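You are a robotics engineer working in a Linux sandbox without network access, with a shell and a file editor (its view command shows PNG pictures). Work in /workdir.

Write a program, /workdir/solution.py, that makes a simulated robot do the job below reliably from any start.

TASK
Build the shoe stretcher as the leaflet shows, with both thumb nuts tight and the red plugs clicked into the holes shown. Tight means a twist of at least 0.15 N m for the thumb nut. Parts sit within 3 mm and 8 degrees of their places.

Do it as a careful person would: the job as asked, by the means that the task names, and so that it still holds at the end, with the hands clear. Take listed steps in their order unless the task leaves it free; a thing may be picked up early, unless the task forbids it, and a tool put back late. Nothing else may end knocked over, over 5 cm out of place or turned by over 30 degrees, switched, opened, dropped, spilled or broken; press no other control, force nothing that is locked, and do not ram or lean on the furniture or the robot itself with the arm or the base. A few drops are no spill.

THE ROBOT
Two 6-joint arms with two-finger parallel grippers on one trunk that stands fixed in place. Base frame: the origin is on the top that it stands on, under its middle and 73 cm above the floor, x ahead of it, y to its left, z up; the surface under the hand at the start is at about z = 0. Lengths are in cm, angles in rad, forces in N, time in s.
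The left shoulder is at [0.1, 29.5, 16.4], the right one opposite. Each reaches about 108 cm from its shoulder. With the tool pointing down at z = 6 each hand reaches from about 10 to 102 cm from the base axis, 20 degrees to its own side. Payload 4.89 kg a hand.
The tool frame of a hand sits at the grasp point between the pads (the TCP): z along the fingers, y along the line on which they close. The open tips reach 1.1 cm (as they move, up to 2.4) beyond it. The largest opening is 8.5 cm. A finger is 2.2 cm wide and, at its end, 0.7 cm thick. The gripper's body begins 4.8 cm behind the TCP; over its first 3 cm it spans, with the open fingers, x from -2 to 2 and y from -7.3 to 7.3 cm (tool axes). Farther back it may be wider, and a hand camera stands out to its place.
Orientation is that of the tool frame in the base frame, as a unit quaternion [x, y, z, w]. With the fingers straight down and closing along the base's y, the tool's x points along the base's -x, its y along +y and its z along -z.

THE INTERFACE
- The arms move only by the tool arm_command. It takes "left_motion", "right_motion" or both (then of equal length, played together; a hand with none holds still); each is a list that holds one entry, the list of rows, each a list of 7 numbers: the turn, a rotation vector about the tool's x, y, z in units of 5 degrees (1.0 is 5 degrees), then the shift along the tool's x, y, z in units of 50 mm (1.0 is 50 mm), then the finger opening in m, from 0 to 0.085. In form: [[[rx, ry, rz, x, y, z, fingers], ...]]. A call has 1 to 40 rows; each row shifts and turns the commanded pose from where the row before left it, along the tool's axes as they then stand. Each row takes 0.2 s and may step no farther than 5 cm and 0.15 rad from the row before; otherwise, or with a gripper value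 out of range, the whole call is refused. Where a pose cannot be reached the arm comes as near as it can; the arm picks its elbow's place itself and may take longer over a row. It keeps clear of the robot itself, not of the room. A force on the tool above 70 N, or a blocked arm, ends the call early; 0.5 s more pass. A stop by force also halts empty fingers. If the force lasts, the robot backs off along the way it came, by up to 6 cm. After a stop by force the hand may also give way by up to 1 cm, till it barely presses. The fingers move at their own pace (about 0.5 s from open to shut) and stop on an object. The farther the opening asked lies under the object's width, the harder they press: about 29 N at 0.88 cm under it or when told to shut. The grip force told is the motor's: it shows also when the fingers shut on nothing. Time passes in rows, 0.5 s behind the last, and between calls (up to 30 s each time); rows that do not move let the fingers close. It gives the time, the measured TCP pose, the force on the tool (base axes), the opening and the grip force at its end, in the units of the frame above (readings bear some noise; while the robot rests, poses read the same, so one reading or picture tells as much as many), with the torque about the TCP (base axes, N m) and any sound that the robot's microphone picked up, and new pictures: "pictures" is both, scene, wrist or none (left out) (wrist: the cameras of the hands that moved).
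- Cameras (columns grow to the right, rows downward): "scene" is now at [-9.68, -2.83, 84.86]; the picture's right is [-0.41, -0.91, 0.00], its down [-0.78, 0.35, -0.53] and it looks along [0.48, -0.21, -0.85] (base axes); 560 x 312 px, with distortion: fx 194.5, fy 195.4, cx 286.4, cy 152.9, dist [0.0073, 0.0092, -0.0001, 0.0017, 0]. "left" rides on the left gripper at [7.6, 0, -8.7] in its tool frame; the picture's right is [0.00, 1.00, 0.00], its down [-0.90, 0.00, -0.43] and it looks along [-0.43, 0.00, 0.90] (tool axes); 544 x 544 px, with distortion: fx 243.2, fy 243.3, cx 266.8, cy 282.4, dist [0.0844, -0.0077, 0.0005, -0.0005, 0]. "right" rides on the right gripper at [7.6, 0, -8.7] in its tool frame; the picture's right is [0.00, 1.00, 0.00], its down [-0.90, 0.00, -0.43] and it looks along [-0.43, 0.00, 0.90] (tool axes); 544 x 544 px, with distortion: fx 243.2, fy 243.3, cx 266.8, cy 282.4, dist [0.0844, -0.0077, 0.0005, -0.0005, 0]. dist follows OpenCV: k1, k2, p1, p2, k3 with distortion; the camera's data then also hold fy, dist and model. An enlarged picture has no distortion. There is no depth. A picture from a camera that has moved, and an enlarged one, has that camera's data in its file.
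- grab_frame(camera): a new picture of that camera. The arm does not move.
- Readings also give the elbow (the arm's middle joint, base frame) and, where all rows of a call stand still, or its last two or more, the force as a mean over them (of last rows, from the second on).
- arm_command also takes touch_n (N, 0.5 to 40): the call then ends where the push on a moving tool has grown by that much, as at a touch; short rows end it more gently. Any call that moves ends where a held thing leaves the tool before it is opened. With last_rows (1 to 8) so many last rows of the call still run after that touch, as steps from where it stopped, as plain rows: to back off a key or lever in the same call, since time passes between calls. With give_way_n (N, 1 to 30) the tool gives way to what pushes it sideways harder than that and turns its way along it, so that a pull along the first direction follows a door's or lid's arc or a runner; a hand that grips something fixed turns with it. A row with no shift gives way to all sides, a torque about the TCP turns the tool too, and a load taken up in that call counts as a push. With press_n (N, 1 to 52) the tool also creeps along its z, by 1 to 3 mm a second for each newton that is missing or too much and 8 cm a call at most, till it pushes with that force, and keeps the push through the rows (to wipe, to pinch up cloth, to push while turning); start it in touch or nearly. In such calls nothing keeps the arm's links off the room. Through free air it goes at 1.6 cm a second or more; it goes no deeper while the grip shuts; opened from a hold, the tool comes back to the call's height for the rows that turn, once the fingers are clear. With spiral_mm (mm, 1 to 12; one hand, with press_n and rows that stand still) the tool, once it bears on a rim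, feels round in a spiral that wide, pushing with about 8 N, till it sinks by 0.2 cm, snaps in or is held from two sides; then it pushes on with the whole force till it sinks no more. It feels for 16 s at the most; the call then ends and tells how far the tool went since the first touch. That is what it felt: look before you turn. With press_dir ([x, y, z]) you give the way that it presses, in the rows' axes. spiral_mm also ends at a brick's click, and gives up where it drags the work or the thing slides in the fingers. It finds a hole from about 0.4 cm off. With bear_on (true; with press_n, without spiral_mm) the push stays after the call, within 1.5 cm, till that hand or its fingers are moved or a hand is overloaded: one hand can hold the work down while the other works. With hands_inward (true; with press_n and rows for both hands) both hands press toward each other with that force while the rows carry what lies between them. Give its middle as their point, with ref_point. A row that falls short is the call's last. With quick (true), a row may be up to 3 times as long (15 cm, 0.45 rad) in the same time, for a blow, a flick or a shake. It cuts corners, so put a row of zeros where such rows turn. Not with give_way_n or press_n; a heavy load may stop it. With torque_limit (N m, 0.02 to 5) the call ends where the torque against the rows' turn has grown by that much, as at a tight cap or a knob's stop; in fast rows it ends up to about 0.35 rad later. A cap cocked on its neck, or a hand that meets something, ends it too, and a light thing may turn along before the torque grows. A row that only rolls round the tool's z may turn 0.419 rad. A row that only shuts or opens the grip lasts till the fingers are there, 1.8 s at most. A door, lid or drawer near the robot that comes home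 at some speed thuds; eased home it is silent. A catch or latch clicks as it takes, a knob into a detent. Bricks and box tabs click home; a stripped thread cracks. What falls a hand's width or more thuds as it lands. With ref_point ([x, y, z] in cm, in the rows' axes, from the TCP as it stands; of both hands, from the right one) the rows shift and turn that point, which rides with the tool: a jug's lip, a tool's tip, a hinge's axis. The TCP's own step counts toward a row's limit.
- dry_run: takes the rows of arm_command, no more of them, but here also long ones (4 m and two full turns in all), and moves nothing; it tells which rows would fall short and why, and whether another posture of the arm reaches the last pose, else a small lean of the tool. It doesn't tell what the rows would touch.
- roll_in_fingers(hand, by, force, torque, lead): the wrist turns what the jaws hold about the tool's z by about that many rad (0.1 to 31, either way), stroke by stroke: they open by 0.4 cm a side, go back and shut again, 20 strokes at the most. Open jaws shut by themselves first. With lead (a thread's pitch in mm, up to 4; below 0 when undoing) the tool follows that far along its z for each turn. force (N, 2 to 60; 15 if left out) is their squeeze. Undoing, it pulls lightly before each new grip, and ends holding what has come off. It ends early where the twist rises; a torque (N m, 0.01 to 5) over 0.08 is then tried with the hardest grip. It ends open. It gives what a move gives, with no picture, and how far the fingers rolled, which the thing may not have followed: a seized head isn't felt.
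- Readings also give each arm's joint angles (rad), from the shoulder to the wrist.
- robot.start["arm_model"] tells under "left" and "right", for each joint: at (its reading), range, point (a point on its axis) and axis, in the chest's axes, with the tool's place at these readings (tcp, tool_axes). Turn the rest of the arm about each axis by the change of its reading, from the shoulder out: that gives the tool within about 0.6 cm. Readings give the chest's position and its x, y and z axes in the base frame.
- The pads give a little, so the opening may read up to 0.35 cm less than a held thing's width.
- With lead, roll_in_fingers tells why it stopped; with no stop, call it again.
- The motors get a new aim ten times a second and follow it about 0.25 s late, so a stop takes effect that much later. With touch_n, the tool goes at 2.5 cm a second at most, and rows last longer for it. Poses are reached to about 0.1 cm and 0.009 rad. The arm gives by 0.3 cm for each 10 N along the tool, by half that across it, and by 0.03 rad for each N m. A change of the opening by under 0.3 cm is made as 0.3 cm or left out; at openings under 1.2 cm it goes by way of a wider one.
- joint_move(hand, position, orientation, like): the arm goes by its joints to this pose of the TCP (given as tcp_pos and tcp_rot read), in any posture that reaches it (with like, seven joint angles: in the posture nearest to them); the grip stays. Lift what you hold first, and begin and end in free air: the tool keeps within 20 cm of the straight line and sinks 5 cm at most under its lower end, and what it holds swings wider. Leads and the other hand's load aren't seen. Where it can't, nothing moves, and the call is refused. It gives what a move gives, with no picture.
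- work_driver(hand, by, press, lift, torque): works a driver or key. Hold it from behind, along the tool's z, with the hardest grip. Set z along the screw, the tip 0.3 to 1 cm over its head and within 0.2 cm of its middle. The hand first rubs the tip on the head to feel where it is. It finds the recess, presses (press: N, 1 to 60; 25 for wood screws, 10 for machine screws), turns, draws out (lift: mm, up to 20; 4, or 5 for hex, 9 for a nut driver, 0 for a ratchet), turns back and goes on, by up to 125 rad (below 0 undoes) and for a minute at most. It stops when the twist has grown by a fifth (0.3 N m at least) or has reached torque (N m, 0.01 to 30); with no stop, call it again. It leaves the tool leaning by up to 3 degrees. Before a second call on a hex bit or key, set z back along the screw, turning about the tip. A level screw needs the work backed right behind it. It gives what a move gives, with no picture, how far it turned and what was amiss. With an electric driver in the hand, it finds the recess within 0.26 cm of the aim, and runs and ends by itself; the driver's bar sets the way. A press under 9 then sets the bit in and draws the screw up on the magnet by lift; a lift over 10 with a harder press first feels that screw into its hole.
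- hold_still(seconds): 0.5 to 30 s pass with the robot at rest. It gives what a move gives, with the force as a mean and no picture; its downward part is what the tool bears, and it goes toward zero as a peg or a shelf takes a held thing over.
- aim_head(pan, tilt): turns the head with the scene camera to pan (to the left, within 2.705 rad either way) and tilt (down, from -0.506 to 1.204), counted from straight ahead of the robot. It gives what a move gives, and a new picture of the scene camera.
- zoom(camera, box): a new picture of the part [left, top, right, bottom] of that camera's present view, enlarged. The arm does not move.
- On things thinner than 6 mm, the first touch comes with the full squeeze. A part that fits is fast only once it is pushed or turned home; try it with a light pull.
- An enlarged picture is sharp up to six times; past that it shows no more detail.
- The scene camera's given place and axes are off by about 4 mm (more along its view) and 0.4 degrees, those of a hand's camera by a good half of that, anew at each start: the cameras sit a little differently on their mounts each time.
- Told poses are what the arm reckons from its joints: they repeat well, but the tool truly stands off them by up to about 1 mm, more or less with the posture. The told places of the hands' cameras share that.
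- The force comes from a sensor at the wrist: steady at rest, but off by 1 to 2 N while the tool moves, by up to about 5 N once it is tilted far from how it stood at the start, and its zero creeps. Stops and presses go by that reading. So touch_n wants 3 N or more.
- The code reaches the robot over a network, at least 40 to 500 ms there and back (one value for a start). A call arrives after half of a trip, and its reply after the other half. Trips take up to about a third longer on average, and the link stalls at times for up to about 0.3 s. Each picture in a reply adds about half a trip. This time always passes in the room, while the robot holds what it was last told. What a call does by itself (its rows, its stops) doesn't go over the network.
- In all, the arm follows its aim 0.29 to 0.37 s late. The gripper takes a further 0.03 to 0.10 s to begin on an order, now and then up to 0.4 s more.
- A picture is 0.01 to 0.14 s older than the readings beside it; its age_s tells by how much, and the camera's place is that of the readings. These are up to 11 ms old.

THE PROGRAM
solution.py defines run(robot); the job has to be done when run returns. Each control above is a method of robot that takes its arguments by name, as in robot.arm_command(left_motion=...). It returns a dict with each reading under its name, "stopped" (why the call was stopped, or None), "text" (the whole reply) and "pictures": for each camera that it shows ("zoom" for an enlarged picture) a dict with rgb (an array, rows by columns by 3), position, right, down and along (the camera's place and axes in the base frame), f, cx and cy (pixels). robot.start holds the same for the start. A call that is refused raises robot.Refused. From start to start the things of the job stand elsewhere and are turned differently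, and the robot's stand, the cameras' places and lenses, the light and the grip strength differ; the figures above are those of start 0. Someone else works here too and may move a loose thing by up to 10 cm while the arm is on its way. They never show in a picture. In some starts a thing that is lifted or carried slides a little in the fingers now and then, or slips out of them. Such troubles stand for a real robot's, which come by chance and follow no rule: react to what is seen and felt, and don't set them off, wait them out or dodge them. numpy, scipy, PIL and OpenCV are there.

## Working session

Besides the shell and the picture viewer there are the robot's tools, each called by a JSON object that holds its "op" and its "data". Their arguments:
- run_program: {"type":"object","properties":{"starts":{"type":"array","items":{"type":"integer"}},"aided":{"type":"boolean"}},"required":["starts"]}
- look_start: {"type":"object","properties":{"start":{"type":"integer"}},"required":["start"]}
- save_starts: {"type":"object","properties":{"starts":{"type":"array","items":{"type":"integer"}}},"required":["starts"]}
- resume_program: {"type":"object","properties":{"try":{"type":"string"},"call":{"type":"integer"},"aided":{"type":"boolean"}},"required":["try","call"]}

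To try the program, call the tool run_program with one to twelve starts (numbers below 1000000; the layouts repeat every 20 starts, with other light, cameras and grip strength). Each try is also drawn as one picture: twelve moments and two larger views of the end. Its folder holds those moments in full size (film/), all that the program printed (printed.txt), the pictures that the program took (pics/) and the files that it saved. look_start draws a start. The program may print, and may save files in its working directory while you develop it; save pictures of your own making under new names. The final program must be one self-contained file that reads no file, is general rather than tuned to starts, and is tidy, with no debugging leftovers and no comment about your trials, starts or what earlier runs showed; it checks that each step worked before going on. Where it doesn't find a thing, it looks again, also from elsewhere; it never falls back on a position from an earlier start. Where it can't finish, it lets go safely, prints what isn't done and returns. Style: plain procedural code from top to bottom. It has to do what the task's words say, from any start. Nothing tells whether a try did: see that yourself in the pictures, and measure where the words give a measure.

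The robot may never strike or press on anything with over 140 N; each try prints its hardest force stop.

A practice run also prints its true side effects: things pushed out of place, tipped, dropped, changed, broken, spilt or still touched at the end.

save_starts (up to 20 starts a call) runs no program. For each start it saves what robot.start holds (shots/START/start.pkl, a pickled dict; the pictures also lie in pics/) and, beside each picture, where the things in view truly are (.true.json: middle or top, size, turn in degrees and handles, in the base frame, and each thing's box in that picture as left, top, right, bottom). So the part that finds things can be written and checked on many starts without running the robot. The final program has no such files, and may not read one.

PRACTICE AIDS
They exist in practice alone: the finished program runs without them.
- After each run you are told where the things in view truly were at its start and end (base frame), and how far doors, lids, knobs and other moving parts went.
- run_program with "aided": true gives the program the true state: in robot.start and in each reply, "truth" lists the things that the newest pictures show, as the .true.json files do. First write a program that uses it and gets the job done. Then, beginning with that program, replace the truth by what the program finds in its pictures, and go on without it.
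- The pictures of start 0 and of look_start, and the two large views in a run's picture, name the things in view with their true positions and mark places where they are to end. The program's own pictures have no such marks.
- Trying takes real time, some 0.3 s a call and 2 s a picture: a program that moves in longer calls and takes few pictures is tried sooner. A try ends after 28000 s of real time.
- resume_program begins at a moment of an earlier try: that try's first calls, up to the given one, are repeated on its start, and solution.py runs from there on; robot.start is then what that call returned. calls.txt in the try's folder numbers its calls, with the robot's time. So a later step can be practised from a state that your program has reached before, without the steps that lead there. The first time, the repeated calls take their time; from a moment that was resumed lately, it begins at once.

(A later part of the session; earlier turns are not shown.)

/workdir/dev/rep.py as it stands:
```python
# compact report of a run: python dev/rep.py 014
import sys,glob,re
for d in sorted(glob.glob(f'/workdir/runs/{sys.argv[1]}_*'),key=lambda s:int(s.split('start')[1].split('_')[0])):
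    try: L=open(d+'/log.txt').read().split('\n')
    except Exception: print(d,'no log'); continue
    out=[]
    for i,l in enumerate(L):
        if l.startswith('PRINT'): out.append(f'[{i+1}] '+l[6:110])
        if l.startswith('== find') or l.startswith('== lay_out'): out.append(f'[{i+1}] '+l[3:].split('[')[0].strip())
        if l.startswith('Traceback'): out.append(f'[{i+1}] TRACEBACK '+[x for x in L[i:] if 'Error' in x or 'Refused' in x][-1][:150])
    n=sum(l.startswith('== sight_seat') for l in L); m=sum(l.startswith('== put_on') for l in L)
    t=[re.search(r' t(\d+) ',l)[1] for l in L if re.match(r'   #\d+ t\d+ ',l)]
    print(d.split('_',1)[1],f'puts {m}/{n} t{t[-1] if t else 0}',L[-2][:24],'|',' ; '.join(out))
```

```bash
cd /workdir && python dev/rep.py 015 | cut -c1-700; awk '/== fit_heel/{n++} n==1' runs/015_start225/log.txt | cut -c1-230 | head -60
```

```text
start221 puts 6/6 t1703 END [2741s] 1281 calls 7 | [435] fit_heel: the heel is not in the fingers ; [438] find heel ; [461] lay_out heel ; [572] fit_heel: neither hand can take the heel ; [575] find heel ; [599] lay_out heel ; [710] fit_heel: neither hand can take the heel ; [713] find heel ; [737] lay_out heel ; [848] fit_heel: neither hand can take the heel ; [851] find heel ; [875] lay_out heel ; [986] fit_heel: neither hand can take the heel ; [989] find heel ; [1013] lay_out heel ; [1124] fit_heel: neither hand can take the heel ; [1127] find heel ; [1151] lay_out heel ; [1262] fit_heel: neither hand can take the heel ; [1265] find heel ; [1289] lay_out heel ; [1400] fit_heel: neither h
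start224 puts 10/10 t1500 END [2512s] 831 calls 27 | [255] fit_nut: the nut 1 is not in the fingers ; [258] find nut 1 ; [279] lay_out nut 1 ; [358] find nut 1 ; [381] lay_out nut 1 ; [461] find nut 1 ; [486] fit_nut: the nut 1 is not in the fingers ; [490] find nut 1 ; [702] fit_plug: the plug 1 is not in the fingers ; [705] find plug 1 ; [728] lay_out plug 1 ; [829] find plug 1 ; [983] The stretcher is built.
start225 puts 6/6 t3916 END [5915s] 2640 calls 1 | [453] fit_heel: the stretcher cannot be made out ; [464] find heel ; [644] fit_heel: the heel is nowhere to be seen ; [647] find heel ; [810] lay_out heel ; [851] find heel ; [995] fit_heel: the heel is nowhere to be seen ; [998] find heel ; [1225] fit_heel: the heel has moved ; [1229] find heel ; [1465] find heel ; [1690] fit_heel: the heel is nowhere to be seen ; [1693] find heel ; [1877] fit_heel: the heel has moved ; [1881] find heel ; [2021] fit_heel: the heel is nowhere to be seen ; [2024] find heel ; [2239] fit_heel: the heel is nowhere to be seen ; [2241] Stopped, as fit_heel failed again and again. Not fitted: heel, plug 1, plug 2, 
start226 puts 9/9 t1004 END [1916s] 463 calls 74 | [599] The stretcher is built.
start229 puts 7/7 t3647 END [5515s] 2307 calls 1 | [331] fit_nut: the nut 1 is not in the fingers ; [334] find nut 1 ; [601] fit_heel: the heel is not in the fingers ; [604] find heel ; [837] lay_out heel ; [894] find heel ; [1118] fit_heel: the heel has moved ; [1123] find heel ; [1416] fit_heel: the heel has moved ; [1421] find heel ; [1682] fit_heel: the heel has moved ; [1687] find heel ; [1918] fit_heel: the heel has moved ; [1923] find heel ; [2142] fit_heel: the heel has moved ; [2147] find heel ; [2388] fit_heel: the heel is nowhere to be seen ; [2391] find heel ; [2614] fit_heel: the heel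 has moved ; [2618] Stopped, as fit_heel failed again and again. Not fitted: heel, plug 1, plug 
start230 puts 8/8 t3200 END [4824s] 1967 calls 9 | [276] fit_nut: the nut 1 has moved ; [280] find nut 1 ; [472] fit_heel: the stretcher cannot be made out ; [483] find heel ; [528] fit_heel: the stretcher cannot be made out ; [539] find heel ; [581] fit_heel: the heel is not in the fingers ; [584] find heel ; [884] fit_heel: the heel is nowhere to be seen ; [887] find heel ; [1086] fit_heel: the heel is nowhere to be seen ; [1089] find heel ; [1315] fit_heel: the heel is nowhere to be seen ; [1318] find heel ; [1541] fit_heel: the heel is nowhere to be seen ; [1544] find heel ; [1791] fit_heel: the heel is nowhere to be seen ; [1793] Stopped, as fit_heel failed again and again. Not fitted: 
start231 puts 8/8 t3372 END [5205s] 2915 calls 1 | [122] fit_half: the left half has moved ; [126] find left half ; [386] lay_out nut 2 ; [624] find nut 2 ; [890] lay_out nut 2 ; [1059] find nut 2 ; [1177] fit_heel: the stretcher cannot be made out ; [1188] find heel ; [1248] fit_heel: the heel does not sit in its place ; [1251] find heel ; [1502] fit_heel: the stretcher cannot be made out ; [1514] find heel ; [1537] lay_out heel ; [1641] find heel ; [1664] lay_out heel ; [1715] find heel ; [1900] fit_heel: the heel is nowhere to be seen ; [1903] find heel ; [2128] fit_heel: the heel is nowhere to be seen ; [2131] find heel ; [2341] fit_heel: the heel is nowhere to be seen ; [2344] find heel
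start237 puts 6/6 t1616 END [2789s] 1063 calls 4 | [107] find nut 2 ; [394] lay_out nut 2 ; [434] find nut 2 ; [532] fit_heel: the heel has moved ; [536] find heel ; [741] lay_out heel ; [806] fit_heel: the heel has moved ; [810] find heel ; [845] fit_heel: the heel is not in the fingers ; [848] find heel ; [1041] fit_heel: the right arm falls short ; [1044] find heel ; [1053] fit_heel: the right arm falls short ; [1056] find heel ; [1065] fit_heel: the right arm falls short ; [1068] find heel ; [1077] fit_heel: the right arm falls short ; [1080] find heel ; [1089] fit_heel: the right arm falls short ; [1091] Stopped, as fit_heel failed again and again. Not fitted: heel, plug 1, plug 2, plug
== fit_heel [1697s]
== take right heel [1697s]
== inspect right heel [1697s]
   #323 t826 L 18  [38.2  51.94 27.97] y-0.3 F[-0.75, 0.15, -0.76] T[0.03, -0.1, 0.01] w4.43 g0.0 
   #325 t830 R 11  [ 48.78 -14.35  15.31] y17.7 F[0.48, 0.22, -0.45] T[-0.07, 0.0, 0.01] w3.29 g0.0 
  jdg090 v[78] heel q 0.82 [ 41.65 -16.78   1.01] yaw -63.0 lean [-0.2 -0.2] | moved [0.05 0.07 0.01] [ 0.1 -0.3 -0.1] | true-fit [ 0.05 -0.1   0.05] yaw -63.0 tilt 0
   choose_grip right heel at [ 41.64 -16.77   1.  ] yaw -63.0 lean [-0. -0.] -> tool [ 41.55 -16.6    4.7 ] yaw 117.0 lean [-0. -0.] FLIP open 7.0 goal tool [31.81  4.77  5.08] yaw 73.8 lean [0. 0.] FLIP
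   #329 t834 R 15  [ 41.53 -16.55  12.3 ] y-62.8 F[0.13, 0.58, -0.61] T[-0.09, 0.0, 0.02] w7.01 g0.1 
   #330 t837 R 11 {'touch_n': 8} [ 41.57 -16.65   7.9 ] y-63.3 F[0.28, 0.54, -0.52] T[-0.06, 0.02, 0.02] w6.97 g0.1 
  jdg091 v[78, 79] heel q 0.70 [ 41.61 -16.78   1.11] yaw -63.0 lean [-0.2  0.2] | moved [-0.01 -0.03  0.11] [-0.3 -0.1 -0.1] | true-fit [ 0.07 -0.1  -0.06] yaw -63.0 tilt 0
  jdg092 v[79] heel q 0.81 [ 41.58 -16.79   1.09] yaw -63.0 lean [0.5 0.2] | moved [-0.01 -0.03 -0.02] [ 0.3  0.5 -0. ] | true-fit [ 0.1  -0.08 -0.04] yaw -63.0 tilt 0
   #332 t839 R 3  [ 41.56 -16.65   7.9 ] y-62.9 F[0.19, 0.32, -0.41] T[0.0, -0.02, 0.02] w7.01 g0.0 
   #333 t841 R 9 {'touch_n': 6} [ 41.59 -16.65   4.73] y-62.9 F[0.25, 0.46, -0.4] T[-0.07, 0.0, -0.01] w6.97 g0.0 
   #334 t842 R 1  [ 41.58 -16.65   4.74] y-62.9 F[-0.03, 0.37, 0.04] T[-0.07, 0.02, -0.01] w5.21 g28.7 
   #335 t844 R 6  [ 41.55 -16.65   6.16] y-62.9 F[0.0, 0.53, -1.17] T[-0.07, -0.03, 0.02] w5.21 g28.2 
   #336 t846 R 7  [ 41.5  -16.66  12.32] y-62.9 F[-0.17, 0.44, -1.32] T[-0.08, -0.02, -0.02] w5.21 g29.4 
  fit093 v[80] heel q 0.75 [ 41.53 -16.8    8.66] yaw -62.8 lean [0.5 0.2] | moved [ 0.01 -0.04  0.07] [0.  0.6 0.2] | true-fit [ 0.05 -0.06 -0.11] yaw -63.0 tilt 0
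   <- take [31.75  4.57  1.38] yaw -106.2 lean [0. 0.]
== put_on right spindle [1722s]
== sight_seat right spindle [1723s]
   #340 t850 R 14  [24.81  0.3  12.33] y-106.0 F[-0.04, 0.81, -1.27] T[-0.03, 0.02, 0.01] w5.21 g28.5 
  jdg094 v[81] spindle q 0.30 [29.2  -4.21  0.98] yaw -105.9 lean [0.5 0. ] | moved [-0.05  0.   -0.02] [-0.1  0.5  0.3] | true-fit [ 0.07 -0.09  0.03] yaw -106.0 tilt 0
== inspect left spindle [1728s]
   #342 t857 R 27  [ 37.79 -51.99  28.06] y0.0 F[0.02, -0.01, -1.07] T[-0.07, -0.01, 0.02] w5.21 g28.7 
   #344 t862 L 20  [35.27 -7.42 16.19] y-45.6 F[-0.48, -0.3, -0.54] T[-0.06, -0.07, 0.02] w4.43 g0.1 
  jdg095 v[82] spindle q 0.59 [29.28 -4.29  0.99] yaw -105.5 lean [-0.1 -0.2] | moved [ 0.    0.09 -0.01] [0.2 0.  0.6] | true-fit [ 0.03 -0.05  0.06] yaw -106.0 tilt 0
   #346 t867 L 20  [38.07 52.01 27.96] y0.0 F[-0.56, 0.37, -0.77] T[0.03, -0.07, 0.01] w4.43 g0.0 
   #348 t873 R 27  [24.91  0.24 12.08] y-105.5 F[0.26, 0.78, -1.0] T[-0.02, 0.01, 0.01] w5.21 g28.8 
  jdg096 v[83] spindle q 0.30 [29.19 -4.21  0.99] yaw -106.0 lean [0.3 0. ] | moved [-0.06 -0.1  -0.01] [-0.1  0.3 -0.4] | true-fit [ 0.08 -0.1   0.04] yaw -106.0 tilt 0
== inspect left spindle [1758s]
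   #350 t879 R 27  [ 37.84 -52.02  28.11] y-0.2 F[-0.11, 0.16, -1.03] T[-0.09, -0.02, -0.01] w5.21 g28.4 
   #352 t884 L 20  [34.96 -7.47 16.39] y-46.2 F[-0.48, -0.43, -0.57] T[-0.03, -0.1, 0.01] w4.43 g0.1 
  jdg097 v[84] spindle q 0.58 [29.24 -4.27  0.99] yaw -105.6 lean [-0.  -0.1] | moved [-0.01 -0.03 -0.01] [ 0.1  0.  -0.1] | true-fit [ 0.05 -0.07  0.06] yaw -106.0 tilt 0
   #354 t889 L 20  [37.86 52.03 27.96] y-0.2 F[-0.61, 0.27, -0.95] T[0.04, -0.09, 0.0] w4.43 g0.0 
PRINT fit_heel: the stretcher cannot be made out
== clear_hands [1779s]
== put_aside right [1779s]
   #355 dry right hand would fall short: row 3 (row 3: the arm would meet the robot's body; short by 4.7 cm and 0.0 rad; no clear posture reac
== set_down right [1779s]
   #357 t894 R 17  [ 23.95 -29.56  12.34] y44.9 F[0.12, 0.7, -0.88] T[-0.03, 0.07, 0.01] w5.21 g28.3 
   #358 t902 R 40 {'touch_n': 4} [ 24.03 -29.47   6.3 ] y44.9 F[0.1, 0.5, -0.6] T[-0.07, 0.01, 0.02] w5.21 g29.2 
   #359 t906 R 16 {'touch_n': 4} [ 24.02 -29.46   5.92] y44.9 F[0.24, 0.53, -0.61] T[-0.06, 0.03, 0.02] w5.21 g28.3 
   #360 t908 R 1  [ 24.02 -29.46   5.92] y44.9 F[0.25, 0.49, -0.19] T[-0.03, 0.03, 0.01] w6.39 g0.2 
   #361 t910 R 7  [ 24.05 -29.48  12.34] y44.9 F[-0.08, 0.35, -0.45] T[-0.06, 0.01, 0.0] w6.39 g0.0 
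```

```bash
cd /workdir && sed -n 464,645p runs/015_start225/log.txt | grep -v '^   #' | cut -c1-330 | head -50
```

```text
== find heel [1804s]
  jdg098 v[86] spindle q 0.67 [29.15 -4.32  1.05] yaw -105.4 lean [-1.1  0.1] | moved [ 0.08 -0.07  0.05] [ 0.2 -1.1  0.2] | true-fit [ 0.15 -0.07  0.08] yaw -106.0 tilt 0
  jdg099 v[88] spindle q 0.66 [29.06 -4.28  1.04] yaw -105.0 lean [-0.7  0.4] | moved [ 0.04 -0.09  0.04] [-0.2 -0.8  0.4] | true-fit [ 0.26 -0.1   0.07] yaw -106.0 tilt 0
  search v[85, 87] heel (3s): 0.62 [ 24.15 -29.08   1.04] yaw 45.2 lean [-1.5 -1.6] ; 0.62 [ 24.15 -29.08   1.04] yaw 45.2 lean [-1.5 -1.6] ; 0.41 [ 22.93 -30.19   2.88] yaw -23.5 lean [-63.2  60. ]  | true-fit [ 0.15 -0.03  0.01] yaw 45.0 tilt 0
  best100 v[85, 87] heel q 0.62 [ 24.15 -29.08   1.04] yaw 45.2 lean [-1.5 -1.6] | moved [-0.  0. -0.] [ 0.  0. -0.] | true-fit [ 0.15 -0.03  0.01] yaw 45.0 tilt 0
  search v[89, 90, 91] heel (17s): 0.30 [ 23.58 -29.23   1.12] yaw 179.9 lean [-3.3  8.2] ; 0.29 [ 23.13 -30.11   2.2 ] yaw -46.5 lean [-59.7  62.6] ; 0.28 [ 25.8  -27.37   3.48] yaw 42.8 lean [-60.7  60.4] FLIP  | true-fit [ 0.03 -0.08 -0.02] yaw 45.0 tilt 0
  best101 v[89, 90, 91] heel q 0.30 [ 23.58 -29.23   1.12] yaw 179.9 lean [-3.3  8.2] | moved [0. 0. 0.] [-0.  0. -0.] | true-fit [ 0.03 -0.08 -0.02] yaw 45.0 tilt 0
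  jdg102 v[93] spindle q 0.61 [29.13 -4.25  1.02] yaw -105.7 lean [-0.3  0.2] | moved [-0.01  0.06  0.02] [-0.2 -0.3 -0.6] | true-fit [ 0.14 -0.1   0.06] yaw -106.0 tilt 0
  jdg103 v[95] spindle q 0.58 [29.15 -4.3   1.04] yaw -105.5 lean [-1.  -0.2] | moved [0.06 0.02 0.04] [ 0.4 -0.9  0.2] | true-fit [ 0.16 -0.09  0.08] yaw -106.0 tilt 0
  search v[92, 94] heel (3s): 0.64 [ 24.11 -28.99   1.08] yaw 44.8 lean [0.5 0.2] ; 0.64 [ 24.11 -28.99   1.08] yaw 44.8 lean [0.5 0.2] ; 0.64 [ 24.11 -28.99   1.08] yaw 44.8 lean [0.6 0.3]  | true-fit [ 0.12 -0.05 -0.03] yaw 45.0 tilt 0
  best104 v[92, 94] heel q 0.64 [ 24.11 -28.99   1.08] yaw 44.8 lean [0.5 0.2] | moved [-0. -0.  0.] [-0.  0. -0.] | true-fit [ 0.12 -0.05 -0.03] yaw 45.0 tilt 0
  jdg105 v[97] spindle q 0.65 [29.12 -4.32  1.06] yaw -105.2 lean [-1.   0.1] | moved [ 0.08 -0.    0.06] [ 0.2 -1.   0.3] | true-fit [ 0.2  -0.08  0.07] yaw -106.0 tilt 0
  jdg106 v[99] spindle q 0.55 [29.28 -4.04  0.99] yaw -106.2 lean [ 0.2 -0.2] | moved [-0.26  0.09 -0.01] [ 0.2  0.3 -1. ] | true-fit [-0.02 -0.28  0.04] yaw -106.0 tilt 0
  search v[96, 98] heel (2s): 0.63 [ 24.12 -29.05   1.09] yaw 45.1 lean [-1.2 -0.3] ; 0.63 [ 24.12 -29.05   1.09] yaw 45.1 lean [-1.2 -0.3] ; 0.62 [ 24.11 -29.05   1.09] yaw 45.0 lean [-1.2  0.1]  | true-fit [ 0.13 -0.05 -0.04] yaw 45.0 tilt 0
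  best107 v[96, 98] heel q 0.63 [ 24.12 -29.05   1.09] yaw 45.1 lean [-1.2 -0.3] | moved [0. 0. 0.] [-0. -0.  0.] | true-fit [ 0.13 -0.05 -0.04] yaw 45.0 tilt 0
  search v[100, 101, 102] heel (15s): 0.29 [ 49.82 -25.44   2.58] yaw 127.5 lean [ -1.7 -86.7] ; 0.28 [ 49.94 -23.61   2.68] yaw 88.2 lean [ -2.4 -87.1] ; 0.28 [ 49.78 -25.34   2.72] yaw 151.7 lean [ -2.7 -85.6]  | true-fit [-23.69  -3.79   0.2 ] yaw 45.0 tilt 0
  best108 v[100, 101, 102] heel q 0.29 [ 49.82 -25.44   2.58] yaw 127.5 lean [ -1.7 -86.7] | moved [0. 0. 0.] [-0.  0.  0.] | true-fit [-23.69  -3.79   0.2 ] yaw 45.0 tilt 0
  jdg109 v[104] spindle q 0.61 [29.1  -4.2   1.02] yaw -105.6 lean [-0.3  0.1] | moved [ 0.19 -0.12  0.02] [-0.  -0.3  0.6] | true-fit [ 0.19 -0.15  0.05] yaw -106.0 tilt 0
  jdg110 v[106] spindle q 0.66 [29.12 -4.27  1.05] yaw -105.2 lean [-0.8  0.2] | moved [0.08 0.04 0.05] [ 0.  -0.9  0.4] | true-fit [ 0.19 -0.11  0.07] yaw -106.0 tilt 0
  search v[103, 105] heel (3s): 0.62 [ 24.13 -29.04   1.04] yaw 45.3 lean [-0.4 -1.3] ; 0.62 [ 24.13 -29.04   1.04] yaw 45.3 lean [-0.4 -1.3] ; 0.61 [ 24.14 -29.05   1.04] yaw 45.2 lean [-0.6 -1.6]  | true-fit [ 0.15 -0.03  0.01] yaw 45.0 tilt 0
  best111 v[103, 105] heel q 0.62 [ 24.13 -29.04   1.04] yaw 45.3 lean [-0.4 -1.3] | moved [0. 0. 0.] [-0. -0.  0.] | true-fit [ 0.15 -0.03  0.01] yaw 45.0 tilt 0
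  search v[107, 108, 109] heel (19s): 0.31 [ 50.39 -15.08   2.35] yaw 86.4 lean [ -5.6 -89.7] ; 0.28 [ 50.51 -12.88   2.31] yaw 84.5 lean [ -8.6 -89. ] ; 0.26 [ 50.52 -12.84   2.29] yaw -90.4 lean [ -0.5 -89.6]  | true-fit [-24.23 -14.05   0.75] yaw 45.0 tilt 0
  best112 v[107, 108, 109] heel q 0.31 [ 50.39 -15.08   2.35] yaw 86.4 lean [ -5.6 -89.7] | moved [-0.  0.  0.] [-0.  0.  0.] | true-fit [-24.23 -14.05   0.75] yaw 45.0 tilt 0
  jdg113 v[111] spindle q 0.64 [29.15 -4.23  1.01] yaw -105.7 lean [-0.1  0.1] | moved [-0.    0.02  0.01] [-0.  -0.1 -0.4] | true-fit [ 0.13 -0.11  0.05] yaw -106.0 tilt 0
  jdg114 v[113] spindle q 0.62 [29.13 -4.18  1.01] yaw -105.7 lean [-0.  -0.1] | moved [-0.03 -0.04  0.01] [ 0.1  0.  -0. ] | true-fit [ 0.16 -0.15  0.04] yaw -106.0 tilt 0
  search v[110, 112] heel (7s): 0.57 [ 24.04 -29.01   0.99] yaw 44.7 lean [0.9 1.1] ; 0.57 [ 24.04 -29.01   0.99] yaw 44.7 lean [0.9 1.1] ; 0.48 [ 49.61 -19.08   2.9 ] yaw -21.5 lean [ 5.2 79.1] FLIP  | true-fit [ 0.16 -0.01  0.06] yaw 45.0 tilt 0
  best115 v[110, 112] heel q 0.57 [ 24.04 -29.01   0.99] yaw 44.7 lean [0.9 1.1] | moved [0. 0. 0.] [0. 0. 0.] | true-fit [ 0.16 -0.01  0.06] yaw 45.0 tilt 0
  search v[114, 115, 116] heel (14s): 0.29 [ 50.2  -19.01   2.47] yaw 153.7 lean [ -2.9 -85.3] ; 0.28 [ 50.1  -21.03   2.47] yaw 162.2 lean [ -3.4 -85.1] ; 0.28 [ 50.11 -20.88   2.46] yaw -169.6 lean [ -5.  -85.2]  | true-fit [-24.07 -10.25   0.26] yaw 45.0 tilt 0
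  best116 v[114, 115, 116] heel q 0.29 [ 50.2  -19.01   2.47] yaw 153.7 lean [ -2.9 -85.3] | moved [ 0. -0.  0.] [ 0. -0. -0.] | true-fit [-24.07 -10.25   0.26] yaw 45.0 tilt 0
  search v[117, 118] heel (5s): 0.10 [50.86 28.66  3.95] yaw -3.2 lean [-27.2  69.2] FLIP ; 0.06 [8.61 2.94 1.64] yaw -155.1 lean [9.  3.9] ; 0.06 [8.61 2.94 1.64] yaw -155.1 lean [9.  3.9]  | true-fit [-24.86 -57.14  -0.49] yaw 45.0 tilt 0
  best117 v[117, 118] heel q 0.10 [50.86 28.66  3.95] yaw -3.2 lean [-27.2  69.2] FLIP | moved [ 0. -0.  0.] [ 0. -0.  0.] | true-fit [-24.86 -57.14  -0.49] yaw 45.0 tilt 0
  search v[119, 120, 121] heel (15s): 0.10 [49.54 24.7   6.92] yaw -179.7 lean [-86.7   2.1] ; 0.08 [48.73 30.35  7.69] yaw 169.7 lean [-62.9   1.3] FLIP ; 0.06 [51.14 30.32  4.78] yaw 170.2 lean [-83.2  15.4] FLIP  | true-fit [-25.66 -55.95  -3.84] yaw 45.0 tilt 0
  best118 v[119, 120, 121] heel q 0.10 [49.54 24.7   6.92] yaw -179.7 lean [-86.7   2.1] | moved [0. 0. 0.] [-0.  0. -0.] | true-fit [-25.66 -55.95  -3.84] yaw 45.0 tilt 0
  jdg119 v[123] spindle q 0.60 [29.34 -4.32  1.01] yaw -105.6 lean [-0.1  0.5] | moved [0.07 0.25 0.01] [-0.4 -0.2  0.1] | true-fit [-0.07 -0.02  0.06] yaw -106.0 tilt 0
  jdg120 v[125] spindle q 0.62 [29.31 -4.34  1.  ] yaw -105.5 lean [-0.1 -0.1] | moved [ 0.04 -0.04  0.  ] [ 0.1 -0.1  0.1] | true-fit [-0.01 -0.    0.06] yaw -106.0 tilt 0
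  search v[122, 124] heel (6s): 0.46 [ 49.69 -17.94   3.29] yaw 21.5 lean [-0.5 75.3] FLIP ; 0.41 [ 49.45 -16.43   4.23] yaw -42.0 lean [ 5.8 76.1] FLIP ; 0.41 [ 45.49 -13.94   4.87] yaw 52.5 lean [ 3.4 72. ]  | true-fit [-23.56 -11.23   0.14] yaw 45.0 tilt 0
  best121 v[122, 124] heel q 0.46 [ 49.69 -17.94   3.29] yaw 21.5 lean [-0.5 75.3] FLIP | moved [ 0. -0.  0.] [ 0. -0.  0.] | true-fit [-23.56 -11.23   0.14] yaw 45.0 tilt 0
  search v[126, 127, 128] heel (21s): 0.28 [ 50.41 -13.13   2.5 ] yaw -96.9 lean [ -7.2 -89.5] ; 0.27 [ 50.39 -14.64   2.44] yaw 86.2 lean [ 5.7 87.9] FLIP ; 0.26 [ 50.16 -18.27   2.52] yaw -81.6 lean [ 5.7 89.4] FLIP  | true-fit [-24.27 -16.25   0.39] yaw 45.0 tilt 0
  best122 v[126, 127, 128] heel q 0.28 [ 50.41 -13.13   2.5 ] yaw -96.9 lean [ -7.2 -89.5] | moved [ 0.  0. -0.] [0. 0. 0.] | true-fit [-24.27 -16.25   0.39] yaw 45.0 tilt 0
  search v[129, 130, 131] heel (19s): 0.27 [ 50.42 -12.62   2.45] yaw -116.1 lean [ -6.3 -88.6] ; 0.27 [ 50.44 -12.5    2.44] yaw -109.0 lean [ -6.7 -88.6] ; 0.27 [ 50.28 -15.48   2.47] yaw -108.4 lean [ -6.5 -88.6]  | true-fit [-24.28 -16.74   0.4 ] yaw 45.0 tilt 0
  best123 v[129, 130, 131] heel q 0.27 [ 50.42 -12.62   2.45] yaw -116.1 lean [ -6.3 -88.6] | moved [0. 0. 0.] [-0.  0. -0.] | true-fit [-24.28 -16.74   0.4 ] yaw 45.0 tilt 0
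  jdg124 v[133] spindle q 0.54 [29.37 -4.24  0.98] yaw -105.8 lean [ 0.5 -0.1] | moved [-0.11  0.04 -0.02] [ 0.   0.5 -0.4] | true-fit [-0.09 -0.06  0.03] yaw -106.0 tilt 0
  jdg125 v[135] spindle q 0.62 [29.38 -4.33  1.01] yaw -105.5 lean [-0.4  0. ] | moved [0.05 0.03 0.01] [ 0.1 -0.3  0.4] | true-fit [-0.08 -0.03  0.06] yaw -106.0 tilt 0
  search v[132, 134] heel (4s): 0.54 [47.11 -1.57  1.82] yaw 49.8 lean [ 4.1 73.3] ; 0.52 [50.49 -3.03  3.31] yaw 31.4 lean [ 9.7 74.3] FLIP ; 0.46 [46.24 -0.17  4.29] yaw 11.6 lean [ 4.6 71.4]  | true-fit [-24.91 -27.45   0.51] yaw 45.0 tilt 0
  best126 v[132, 134] heel q 0.54 [47.11 -1.57  1.82] yaw 49.8 lean [ 4.1 73.3] | moved [0. 0. 0.] [ 0. -0. -0.] | true-fit [-24.91 -27.45   0.51] yaw 45.0 tilt 0
  search v[136, 137, 138] heel (20s): 0.29 [51.04 -3.23  2.09] yaw -177.4 lean [ -4.3 -80.1] ; 0.28 [50.93 -3.46  1.87] yaw 88.7 lean [ -1.9 -80. ] ; 0.28 [51.04 -2.47  1.74] yaw -149.2 lean [ -4.3 -80.4]  | true-fit [-24.96 -26.08   0.47] yaw 45.0 tilt 0
  best127 v[136, 137, 138] heel q 0.29 [51.04 -3.23  2.09] yaw -177.4 lean [ -4.3 -80.1] | moved [0. 0. 0.] [ 0. -0. -0.] | true-fit [-24.96 -26.08   0.47] yaw 45.0 tilt 0
  search v[139, 140, 141] heel (22s): 0.30 [51.19  0.    2.04] yaw -146.8 lean [ -6.5 -84.8] ; 0.29 [51.06 -2.75  2.14] yaw -94.8 lean [ -8.2 -85.7] ; 0.28 [51.06 -1.9   2.15] yaw -166.2 lean [ -5.  -83.7]  | true-fit [-25.07 -29.37   0.68] yaw 45.0 tilt 0
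  best128 v[139, 140, 141] heel q 0.30 [51.19  0.    2.04] yaw -146.8 lean [ -6.5 -84.8] | moved [-0.  0.  0.] [ 0. -0.  0.] | true-fit [-25.07 -29.37   0.68] yaw 45.0 tilt 0
  jdg129 v[144] spindle q 0.55 [29.35 -4.35  1.01] yaw -105.9 lean [-0.3 -0. ] | moved [ 0.05 -0.01  0.01] [ 0.1 -0.2 -0.4] | true-fit [-0.08  0.01  0.06] yaw -106.0 tilt 0
```

```bash
cd /workdir && sed -n 412,470p runs/015_start221/log.txt | cut -c1-260; sed -n 470,572p runs/015_start221/log.txt | grep -v '^   #' | cut -c1-200 | grep -v 'choose_grip .* at \[.* 1\.  \]' | head -20
```

```text
  jdg089 v[78] spindle q 0.50 [29.72  1.29  1.06] yaw -89.6 lean [-1.4 -0.3] | moved [ 0.13 -0.05  0.06] [ 0.2 -1.4 -0. ] | true-fit [-0.17  0.14  0.1 ] yaw -89.0 tilt 0
  jdg090 v[78] nut q 0.75 [27.59  1.4   5.94] yaw -89.6 lean [-0.  0.] | moved [-0.05 -0.01  0.06] [-0. -0.  0.] | true-fit [-0.09  0.1  -0.04] yaw -75.0 tilt 0
== fit_heel [1744s]
== take left heel [1744s]
== inspect left heel [1744s]
   #318 t839 R 19  [ 38.07 -52.02  27.91] y0.2 F[0.14, 0.18, 0.0] T[-0.14, 0.08, 0.01] w3.28 g0.1 
   #320 t843 L 13  [48.35  0.6  15.34] y-31.3 F[-0.22, -0.17, 1.41] T[0.01, -0.05, 0.0] w4.43 g0.1 
  jdg091 v[79] heel q 0.74 [41.72  4.87  1.  ] yaw 103.6 lean [ 0.  -0.1] | moved [ 0.08  0.04 -0.  ] [-0.1  0.   0.2] | true-fit [0.04 0.13 0.05] yaw 104.0 tilt 0
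   choose_grip left heel at [41.72  4.87  1.  ] yaw 103.6 lean [-0.  0.] -> tool [41.76  4.67  4.7 ] yaw -76.4 lean [-0.  0.] FLIP open 7.0 goal tool [29.64 10.76  5.08] yaw 90.4 lean [0. 0.] FLIP
   #324 t849 L 22  [41.79  4.71 12.31] y103.5 F[-0.1, -0.46, 1.1] T[0.08, -0.04, -0.01] w7.06 g0.1 
   #325 t852 L 11 {'touch_n': 8} [41.77  4.73  7.94] y104.0 F[-0.36, -0.15, 1.53] T[0.01, -0.08, -0.01] w7.06 g0.1 
  jdg092 v[79, 80] heel q 0.72 [41.71  4.85  1.01] yaw 103.6 lean [-0.3 -0.1] | moved [-0.01  0.01  0.01] [-0.   0.3 -0. ] | true-fit [0.04 0.13 0.04] yaw 104.0 tilt 0
  jdg093 v[80] heel q 0.73 [41.7   4.85  0.98] yaw 103.8 lean [-0.6 -0.1] | moved [ 0.01  0.02 -0.03] [0.1 0.3 0.2] | true-fit [0.06 0.12 0.07] yaw 104.0 tilt 0
   #327 t854 L 3  [41.8   4.61  7.83] y103.4 F[-0.37, -0.13, 1.34] T[0.03, -0.09, 0.0] w7.06 g0.1 
   #328 t857 L 9 {'touch_n': 6} [41.71  4.67  4.7 ] y103.4 F[-0.18, 0.02, 1.34] T[0.0, -0.07, -0.01] w7.06 g0.0 
   #329 t858 L 1  [41.71  4.67  4.7 ] y103.4 F[-0.4, 0.18, 1.58] T[0.01, -0.05, 0.0] w5.18 g37.4 
   #330 t860 L 6  [41.74  4.67  6.16] y103.4 F[-0.55, -0.29, 0.29] T[0.08, -0.12, -0.02] w5.18 g36.8 
   #331 t863 L 7  [41.69  4.68 12.33] y103.4 F[-0.64, -0.05, 0.42] T[0.04, -0.05, -0.02] w5.18 g36.9 
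  fit094 v[81] heel q 0.74 [41.6   4.88  8.61] yaw 103.5 lean [-0.5 -0. ] | moved [ 0.03  0.04 -0.02] [ 0.1  0.5 -0. ] | true-fit [0.06 0.09 0.04] yaw 103.0 tilt 0
   <- take [29.64 10.56  1.38] yaw -89.6 lean [0. 0.]
== put_on left spindle [1770s]
== sight_seat left spindle [1771s]
   #335 t868 L 29  [27.69  4.52 12.28] y-50.7 F[-0.2, -0.2, 1.1] T[0.05, -0.04, -0.01] w4.03 g0.1 stopped in row 22 (left hand): the held thing left the tool
PRINT fit_heel: the heel is not in the fingers
== clear_hands [1780s]
== fit_heel [1780s]
== find heel [1780s]
   #337 t872 L 11  [37.76 10.44 21.98] y-0.1 F[-0.52, 0.36, 2.02] T[-0.04, -0.15, -0.01] w4.03 g0.0 
  jdg095 v[83] spindle q 0.60 [29.58  1.31  1.03] yaw -88.8 lean [-0.5  0. ] | moved [ 0.05 -0.12  0.03] [-0.  -0.5  0.8] | true-fit [0.01 0.16 0.06] yaw -89.0 tilt 0
   #341 t875 L 7  [37.73 -1.51 21.98] y-0.1 F[-0.32, 0.06, 1.91] T[-0.09, -0.12, 0.0] w4.03 g0.2 
  jdg096 v[85] spindle q 0.59 [29.58  1.33  1.01] yaw -88.9 lean [-0.2  0.1] | moved [ 0.01 -0.01  0.01] [-0.1 -0.2 -0.1] | true-fit [0.   0.16 0.06] yaw -89.0 tilt 0
  search v[82, 84] heel (3s): 0.40 [33.68  5.52  3.34] yaw -78.9 lean [ 82.9 -14.5] FLIP ; 0.37 [33.82  5.45  3.57] yaw -136.4 lean [ 81.7 -12.2] FLIP ; 0.36 [34.42  9.14  3.2 ] yaw -68.0 lean [ 80.1 -17.9]  | true-fit [0.07 0.05 0.26] yaw -11.0 tilt 97
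  best097 v[82, 84] heel q 0.40 [33.68  5.52  3.34] yaw -78.9 lean [ 82.9 -14.5] FLIP | moved [ 0.  0. -0.] [-0. -0. -0.] | true-fit [0.07 0.05 0.26] yaw -11.0 tilt 97
   #345 t881 L 9  [40.38  3.55 15.68] y-33.1 F[-0.35, -0.21, 1.02] T[0.06, -0.13, -0.01] w4.03 g0.0 
   #348 t884 L 7  [32.77  8.39 13.47] y-33.6 F[-0.45, 0.12, 0.87] T[0.01, -0.03, -0.01] w4.03 g0.1 
   #351 t888 L 13  [32.69  6.68 13.58] y35.5 F[-0.36, 0.19, 0.96] T[-0.08, -0.05, -0.02] w4.03 g0.0 
  search v[86, 87, 88] heel (18s): 0.53 [33.95  5.54  3.69] yaw -8.9 lean [ 85.2 -13.1] FLIP ; 0.45 [34.15  5.52  3.87] yaw -9.5 lean [ 84.4 -15.5] FLIP ; 0.45 [33.75  5.47  3.71] yaw -32.4 lean [ 81.2 -16.4] FLIP  | true-fit [0.03 0.   0.04] yaw -11.0 tilt 97
  best098 v[86, 87, 88] heel q 0.53 [33.95  5.54  3.69] yaw -8.9 lean [ 85.2 -13.1] FLIP | moved [ 0.  0. -0.] [0. 0. 0.] | true-fit [0.03 0.   0.04] yaw -11.0 tilt 97
== take left heel [1820s]
== inspect left heel [1820s]
   #354 t904 L 13  [40.47  3.43 15.99] y-33.1 F[-0.59, 0.02, 1.02] T[-0.04, -0.05, -0.01] w4.03 g0.0 
  jdg099 v[89] heel q 0.60 [33.86  5.57  3.84] yaw -10.8 lean [ 84.8 -15.9] FLIP | moved [-0.1   0.    0.01] [0.1 1.8 0. ] | true-fit [ 0.06 -0.01 -0.11] yaw -11.0 tilt 97
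   choose_grip left heel at [33.86  5.57  3.84] yaw -10.8 lean [ 84.8 -15.9] FLIP -> None
== take right heel [1830s]
== inspect right heel [1830s]
   #356 t909 L 17  [38.04 51.94 28.07] y-0.2 F[-0.63, 0.18, 1.29] T[0.06, -0.1, -0.02] w4.03 g0.0 
   #358 t914 R 21  [39.21 13.1  15.94] y46.8 F[0.14, 0.74, 0.13] T[-0.01, 0.02, -0.01] w3.28 g0.1 
  jdg100 v[90] heel q 0.71 [33.91  5.6   3.83] yaw -11.3 lean [ 84.7 -16.7] FLIP | moved [ 0.05 -0.    0.04] [ 0.1  0.6 -0.2] | true-fit [-0.01 -0.05 -0.11] yaw -11.0 tilt 97
   choose_grip right heel at [33.91  5.6   3.82] yaw -11.3 lean [ 84.7 -16.7] FLIP -> None
== lay_out heel [1837s]
   #360 t919 R 21  [ 38.15 -52.01  27.99] y0.2 F[0.16, 0.07, 0.01] T[-0.14, 0.06, -0.01] w3.28 g0.1 
   choose_grip left heel at [35.61 29.97  1.  ] yaw 0.0 lean [0. 0.] -> tool [35.41 29.97  4.7 ] yaw 180.0 lean [ 0. -0.] FLIP open 7.0 goal tool [29.4  10.74  5.08] yaw 91.1 lean [ 0. -0.] FLIP
   choose_grip left heel at [35.55 30.11  1.  ] yaw 45.0 lean [0. 0.] -> tool [35.41 29.97  4.7 ] yaw -135.0 lean [ 0. -0.] FLIP open 7.0 goal tool [29.4  10.74  5.08] yaw 91.1 lean [ 0. -0.] FLIP
   choose_grip left heel at [35.4  30.17  1.  ] yaw 90.0 lean [0. 0.] -> tool [35.4  29.97  4.7 ] yaw -90.0 lean [ 0. -0.] FLIP open 7.0 goal tool [29.4  10.74  5.08] yaw 91.1 lean [ 0. -0.] FLIP
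   choose_grip left heel at [35.26 30.11  1.  ] yaw 135.0 lean [0. 0.] -> tool [35.4  29.97  4.7 ] yaw -45.0 lean [ 0. -0.] FLIP open 7.0 goal tool [29.4  10.74  5.08] yaw 91.1 lean [ 0. -0.] FLIP
   choose_grip left heel at [35.2  29.97  1.  ] yaw 180.0 lean [0. 0.] -> tool [35.4  29.97  4.7 ] yaw 180.0 lean [ 0. -0.] FLIP open 7.0 goal tool [29.4  10.74  5.08] yaw -88.9 lean [ 0. -0.] FLIP
   choose_grip left heel at [35.26 29.82  1.  ] yaw -135.0 lean [0. 0.] -> tool [35.4  29.97  4.7 ] yaw 45.0 lean [ 0. -0.] FLIP open 7.0 goal tool [29.4  10.74  5.08] yaw 91.1 lean [ 0. -0.] FLIP
   choose_grip left heel at [35.4  29.76  1.  ] yaw -90.0 lean [0. 0.] -> tool [35.4  29.96  4.7 ] yaw 90.0 lean [ 0. -0.] FLIP open 7.0 goal tool [29.4  10.74  5.08] yaw 91.1 lean [ 0. -0.] FLIP
   choose_grip left heel at [35.55 29.82  1.  ] yaw -45.0 lean [0. 0.] -> tool [35.41 29.97  4.7 ] yaw 135.0 lean [ 0. -0.] FLIP open 7.0 goal tool [29.4  10.74  5.08] yaw 91.1 lean [ 0. -0.] FLIP
== take left heel [1850s]
== inspect left heel [1850s]
  jdg101 v[91] heel q 0.72 [33.87  5.52  3.82] yaw -10.6 lean [ 85.  -15.8] FLIP | moved [-0.02  0.01 -0.09] [ 0.1 -0.7 -0.3] | true-fit [ 0.05  0.03 -0.1 ] yaw -11.0 tilt 97
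   choose_grip left heel at [33.87  5.52  3.81] yaw -10.6 lean [ 85.  -15.8] FLIP -> None
== take right heel [1867s]
== inspect right heel [1867s]
  jdg102 v[92] heel q 0.74 [33.95  5.56  3.8 ] yaw -11.1 lean [ 85.1 -16.5] FLIP | moved [ 0.07 -0.    0.05] [ 0.2  0.5 -0.5] | true-fit [-0.04 -0.01 -0.09] yaw -11.0 tilt 97
   choose_grip right heel at [33.95  5.56  3.78] yaw -11.1 lean [ 85.1 -16.5] FLIP -> None
   choose_grip left heel at [33.35 29.97  3.39] yaw 0.0 lean [ 0. 90.] -> tool [36.73 29.97  4.15] yaw 180.0 lean [ 0.  60.2] FLIP open 7.0 goal tool [29.39 11.3   4.75] yaw 91.1 lean [-29.8  -0.6] FL
   choose_grip left heel at [33.95 28.52  3.39] yaw 45.0 lean [-63.6  63.6] -> tool [36.34 30.91  4.15] yaw -135.0 lean [-42.6  42.6] FLIP open 7.0 goal tool [29.39 11.3   4.75] yaw 91.1 lean [-29.8  
   choose_grip left heel at [35.4  27.92  3.39] yaw 90.0 lean [-90.   0.] -> tool [35.4  31.29  4.15] yaw -90.0 lean [-60.2   0. ] FLIP open 7.0 goal tool [29.39 11.3   4.75] yaw 91.1 lean [-29.8  -0.
   choose_grip left heel at [36.85 28.52  3.39] yaw 135.0 lean [-63.6 -63.6] -> None
   choose_grip left heel at [37.45 29.97  3.39] yaw 180.0 lean [ -0. -90.] -> None
   choose_grip left heel at [36.85 31.42  3.39] yaw -135.0 lean [ 63.6 -63.6] -> tool [34.47 29.03  4.15] yaw 45.0 lean [ 42.6 -42.6] FLIP open 7.0 goal tool [29.39 11.3   4.75] yaw 91.1 lean [-29.8  
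   choose_grip left heel at [35.4  32.02  3.39] yaw -90.0 lean [90. -0.] -> tool [35.4  28.64  4.15] yaw 90.0 lean [60.2 -0. ] FLIP open 7.0 goal tool [29.39 11.3   4.75] yaw 91.1 lean [-29.8  -0.6] F
   choose_grip left heel at [33.95 31.42  3.39] yaw -45.0 lean [63.6 63.6] -> None
   choose_grip left heel at [ 24.05 -22.16   3.39] yaw 0.0 lean [ 0. 90.] -> tool [ 27.42 -22.16   4.15] yaw 180.0 lean [ 0.  60.2] FLIP open 7.0 goal tool [29.39 11.3   4.75] yaw 91.1 lean [-29.8  -0
   choose_grip left heel at [ 24.65 -23.61   3.39] yaw 45.0 lean [-63.6  63.6] -> tool [ 27.03 -21.22   4.15] yaw -135.0 lean [-42.6  42.6] FLIP open 7.0 goal tool [29.39 11.3   4.75] yaw 91.1 lean [-
   choose_grip left heel at [ 26.1  -24.21   3.39] yaw 90.0 lean [-90.   0.] -> None
   choose_grip left heel at [ 27.55 -23.61   3.39] yaw 135.0 lean [-63.6 -63.6] -> None
```

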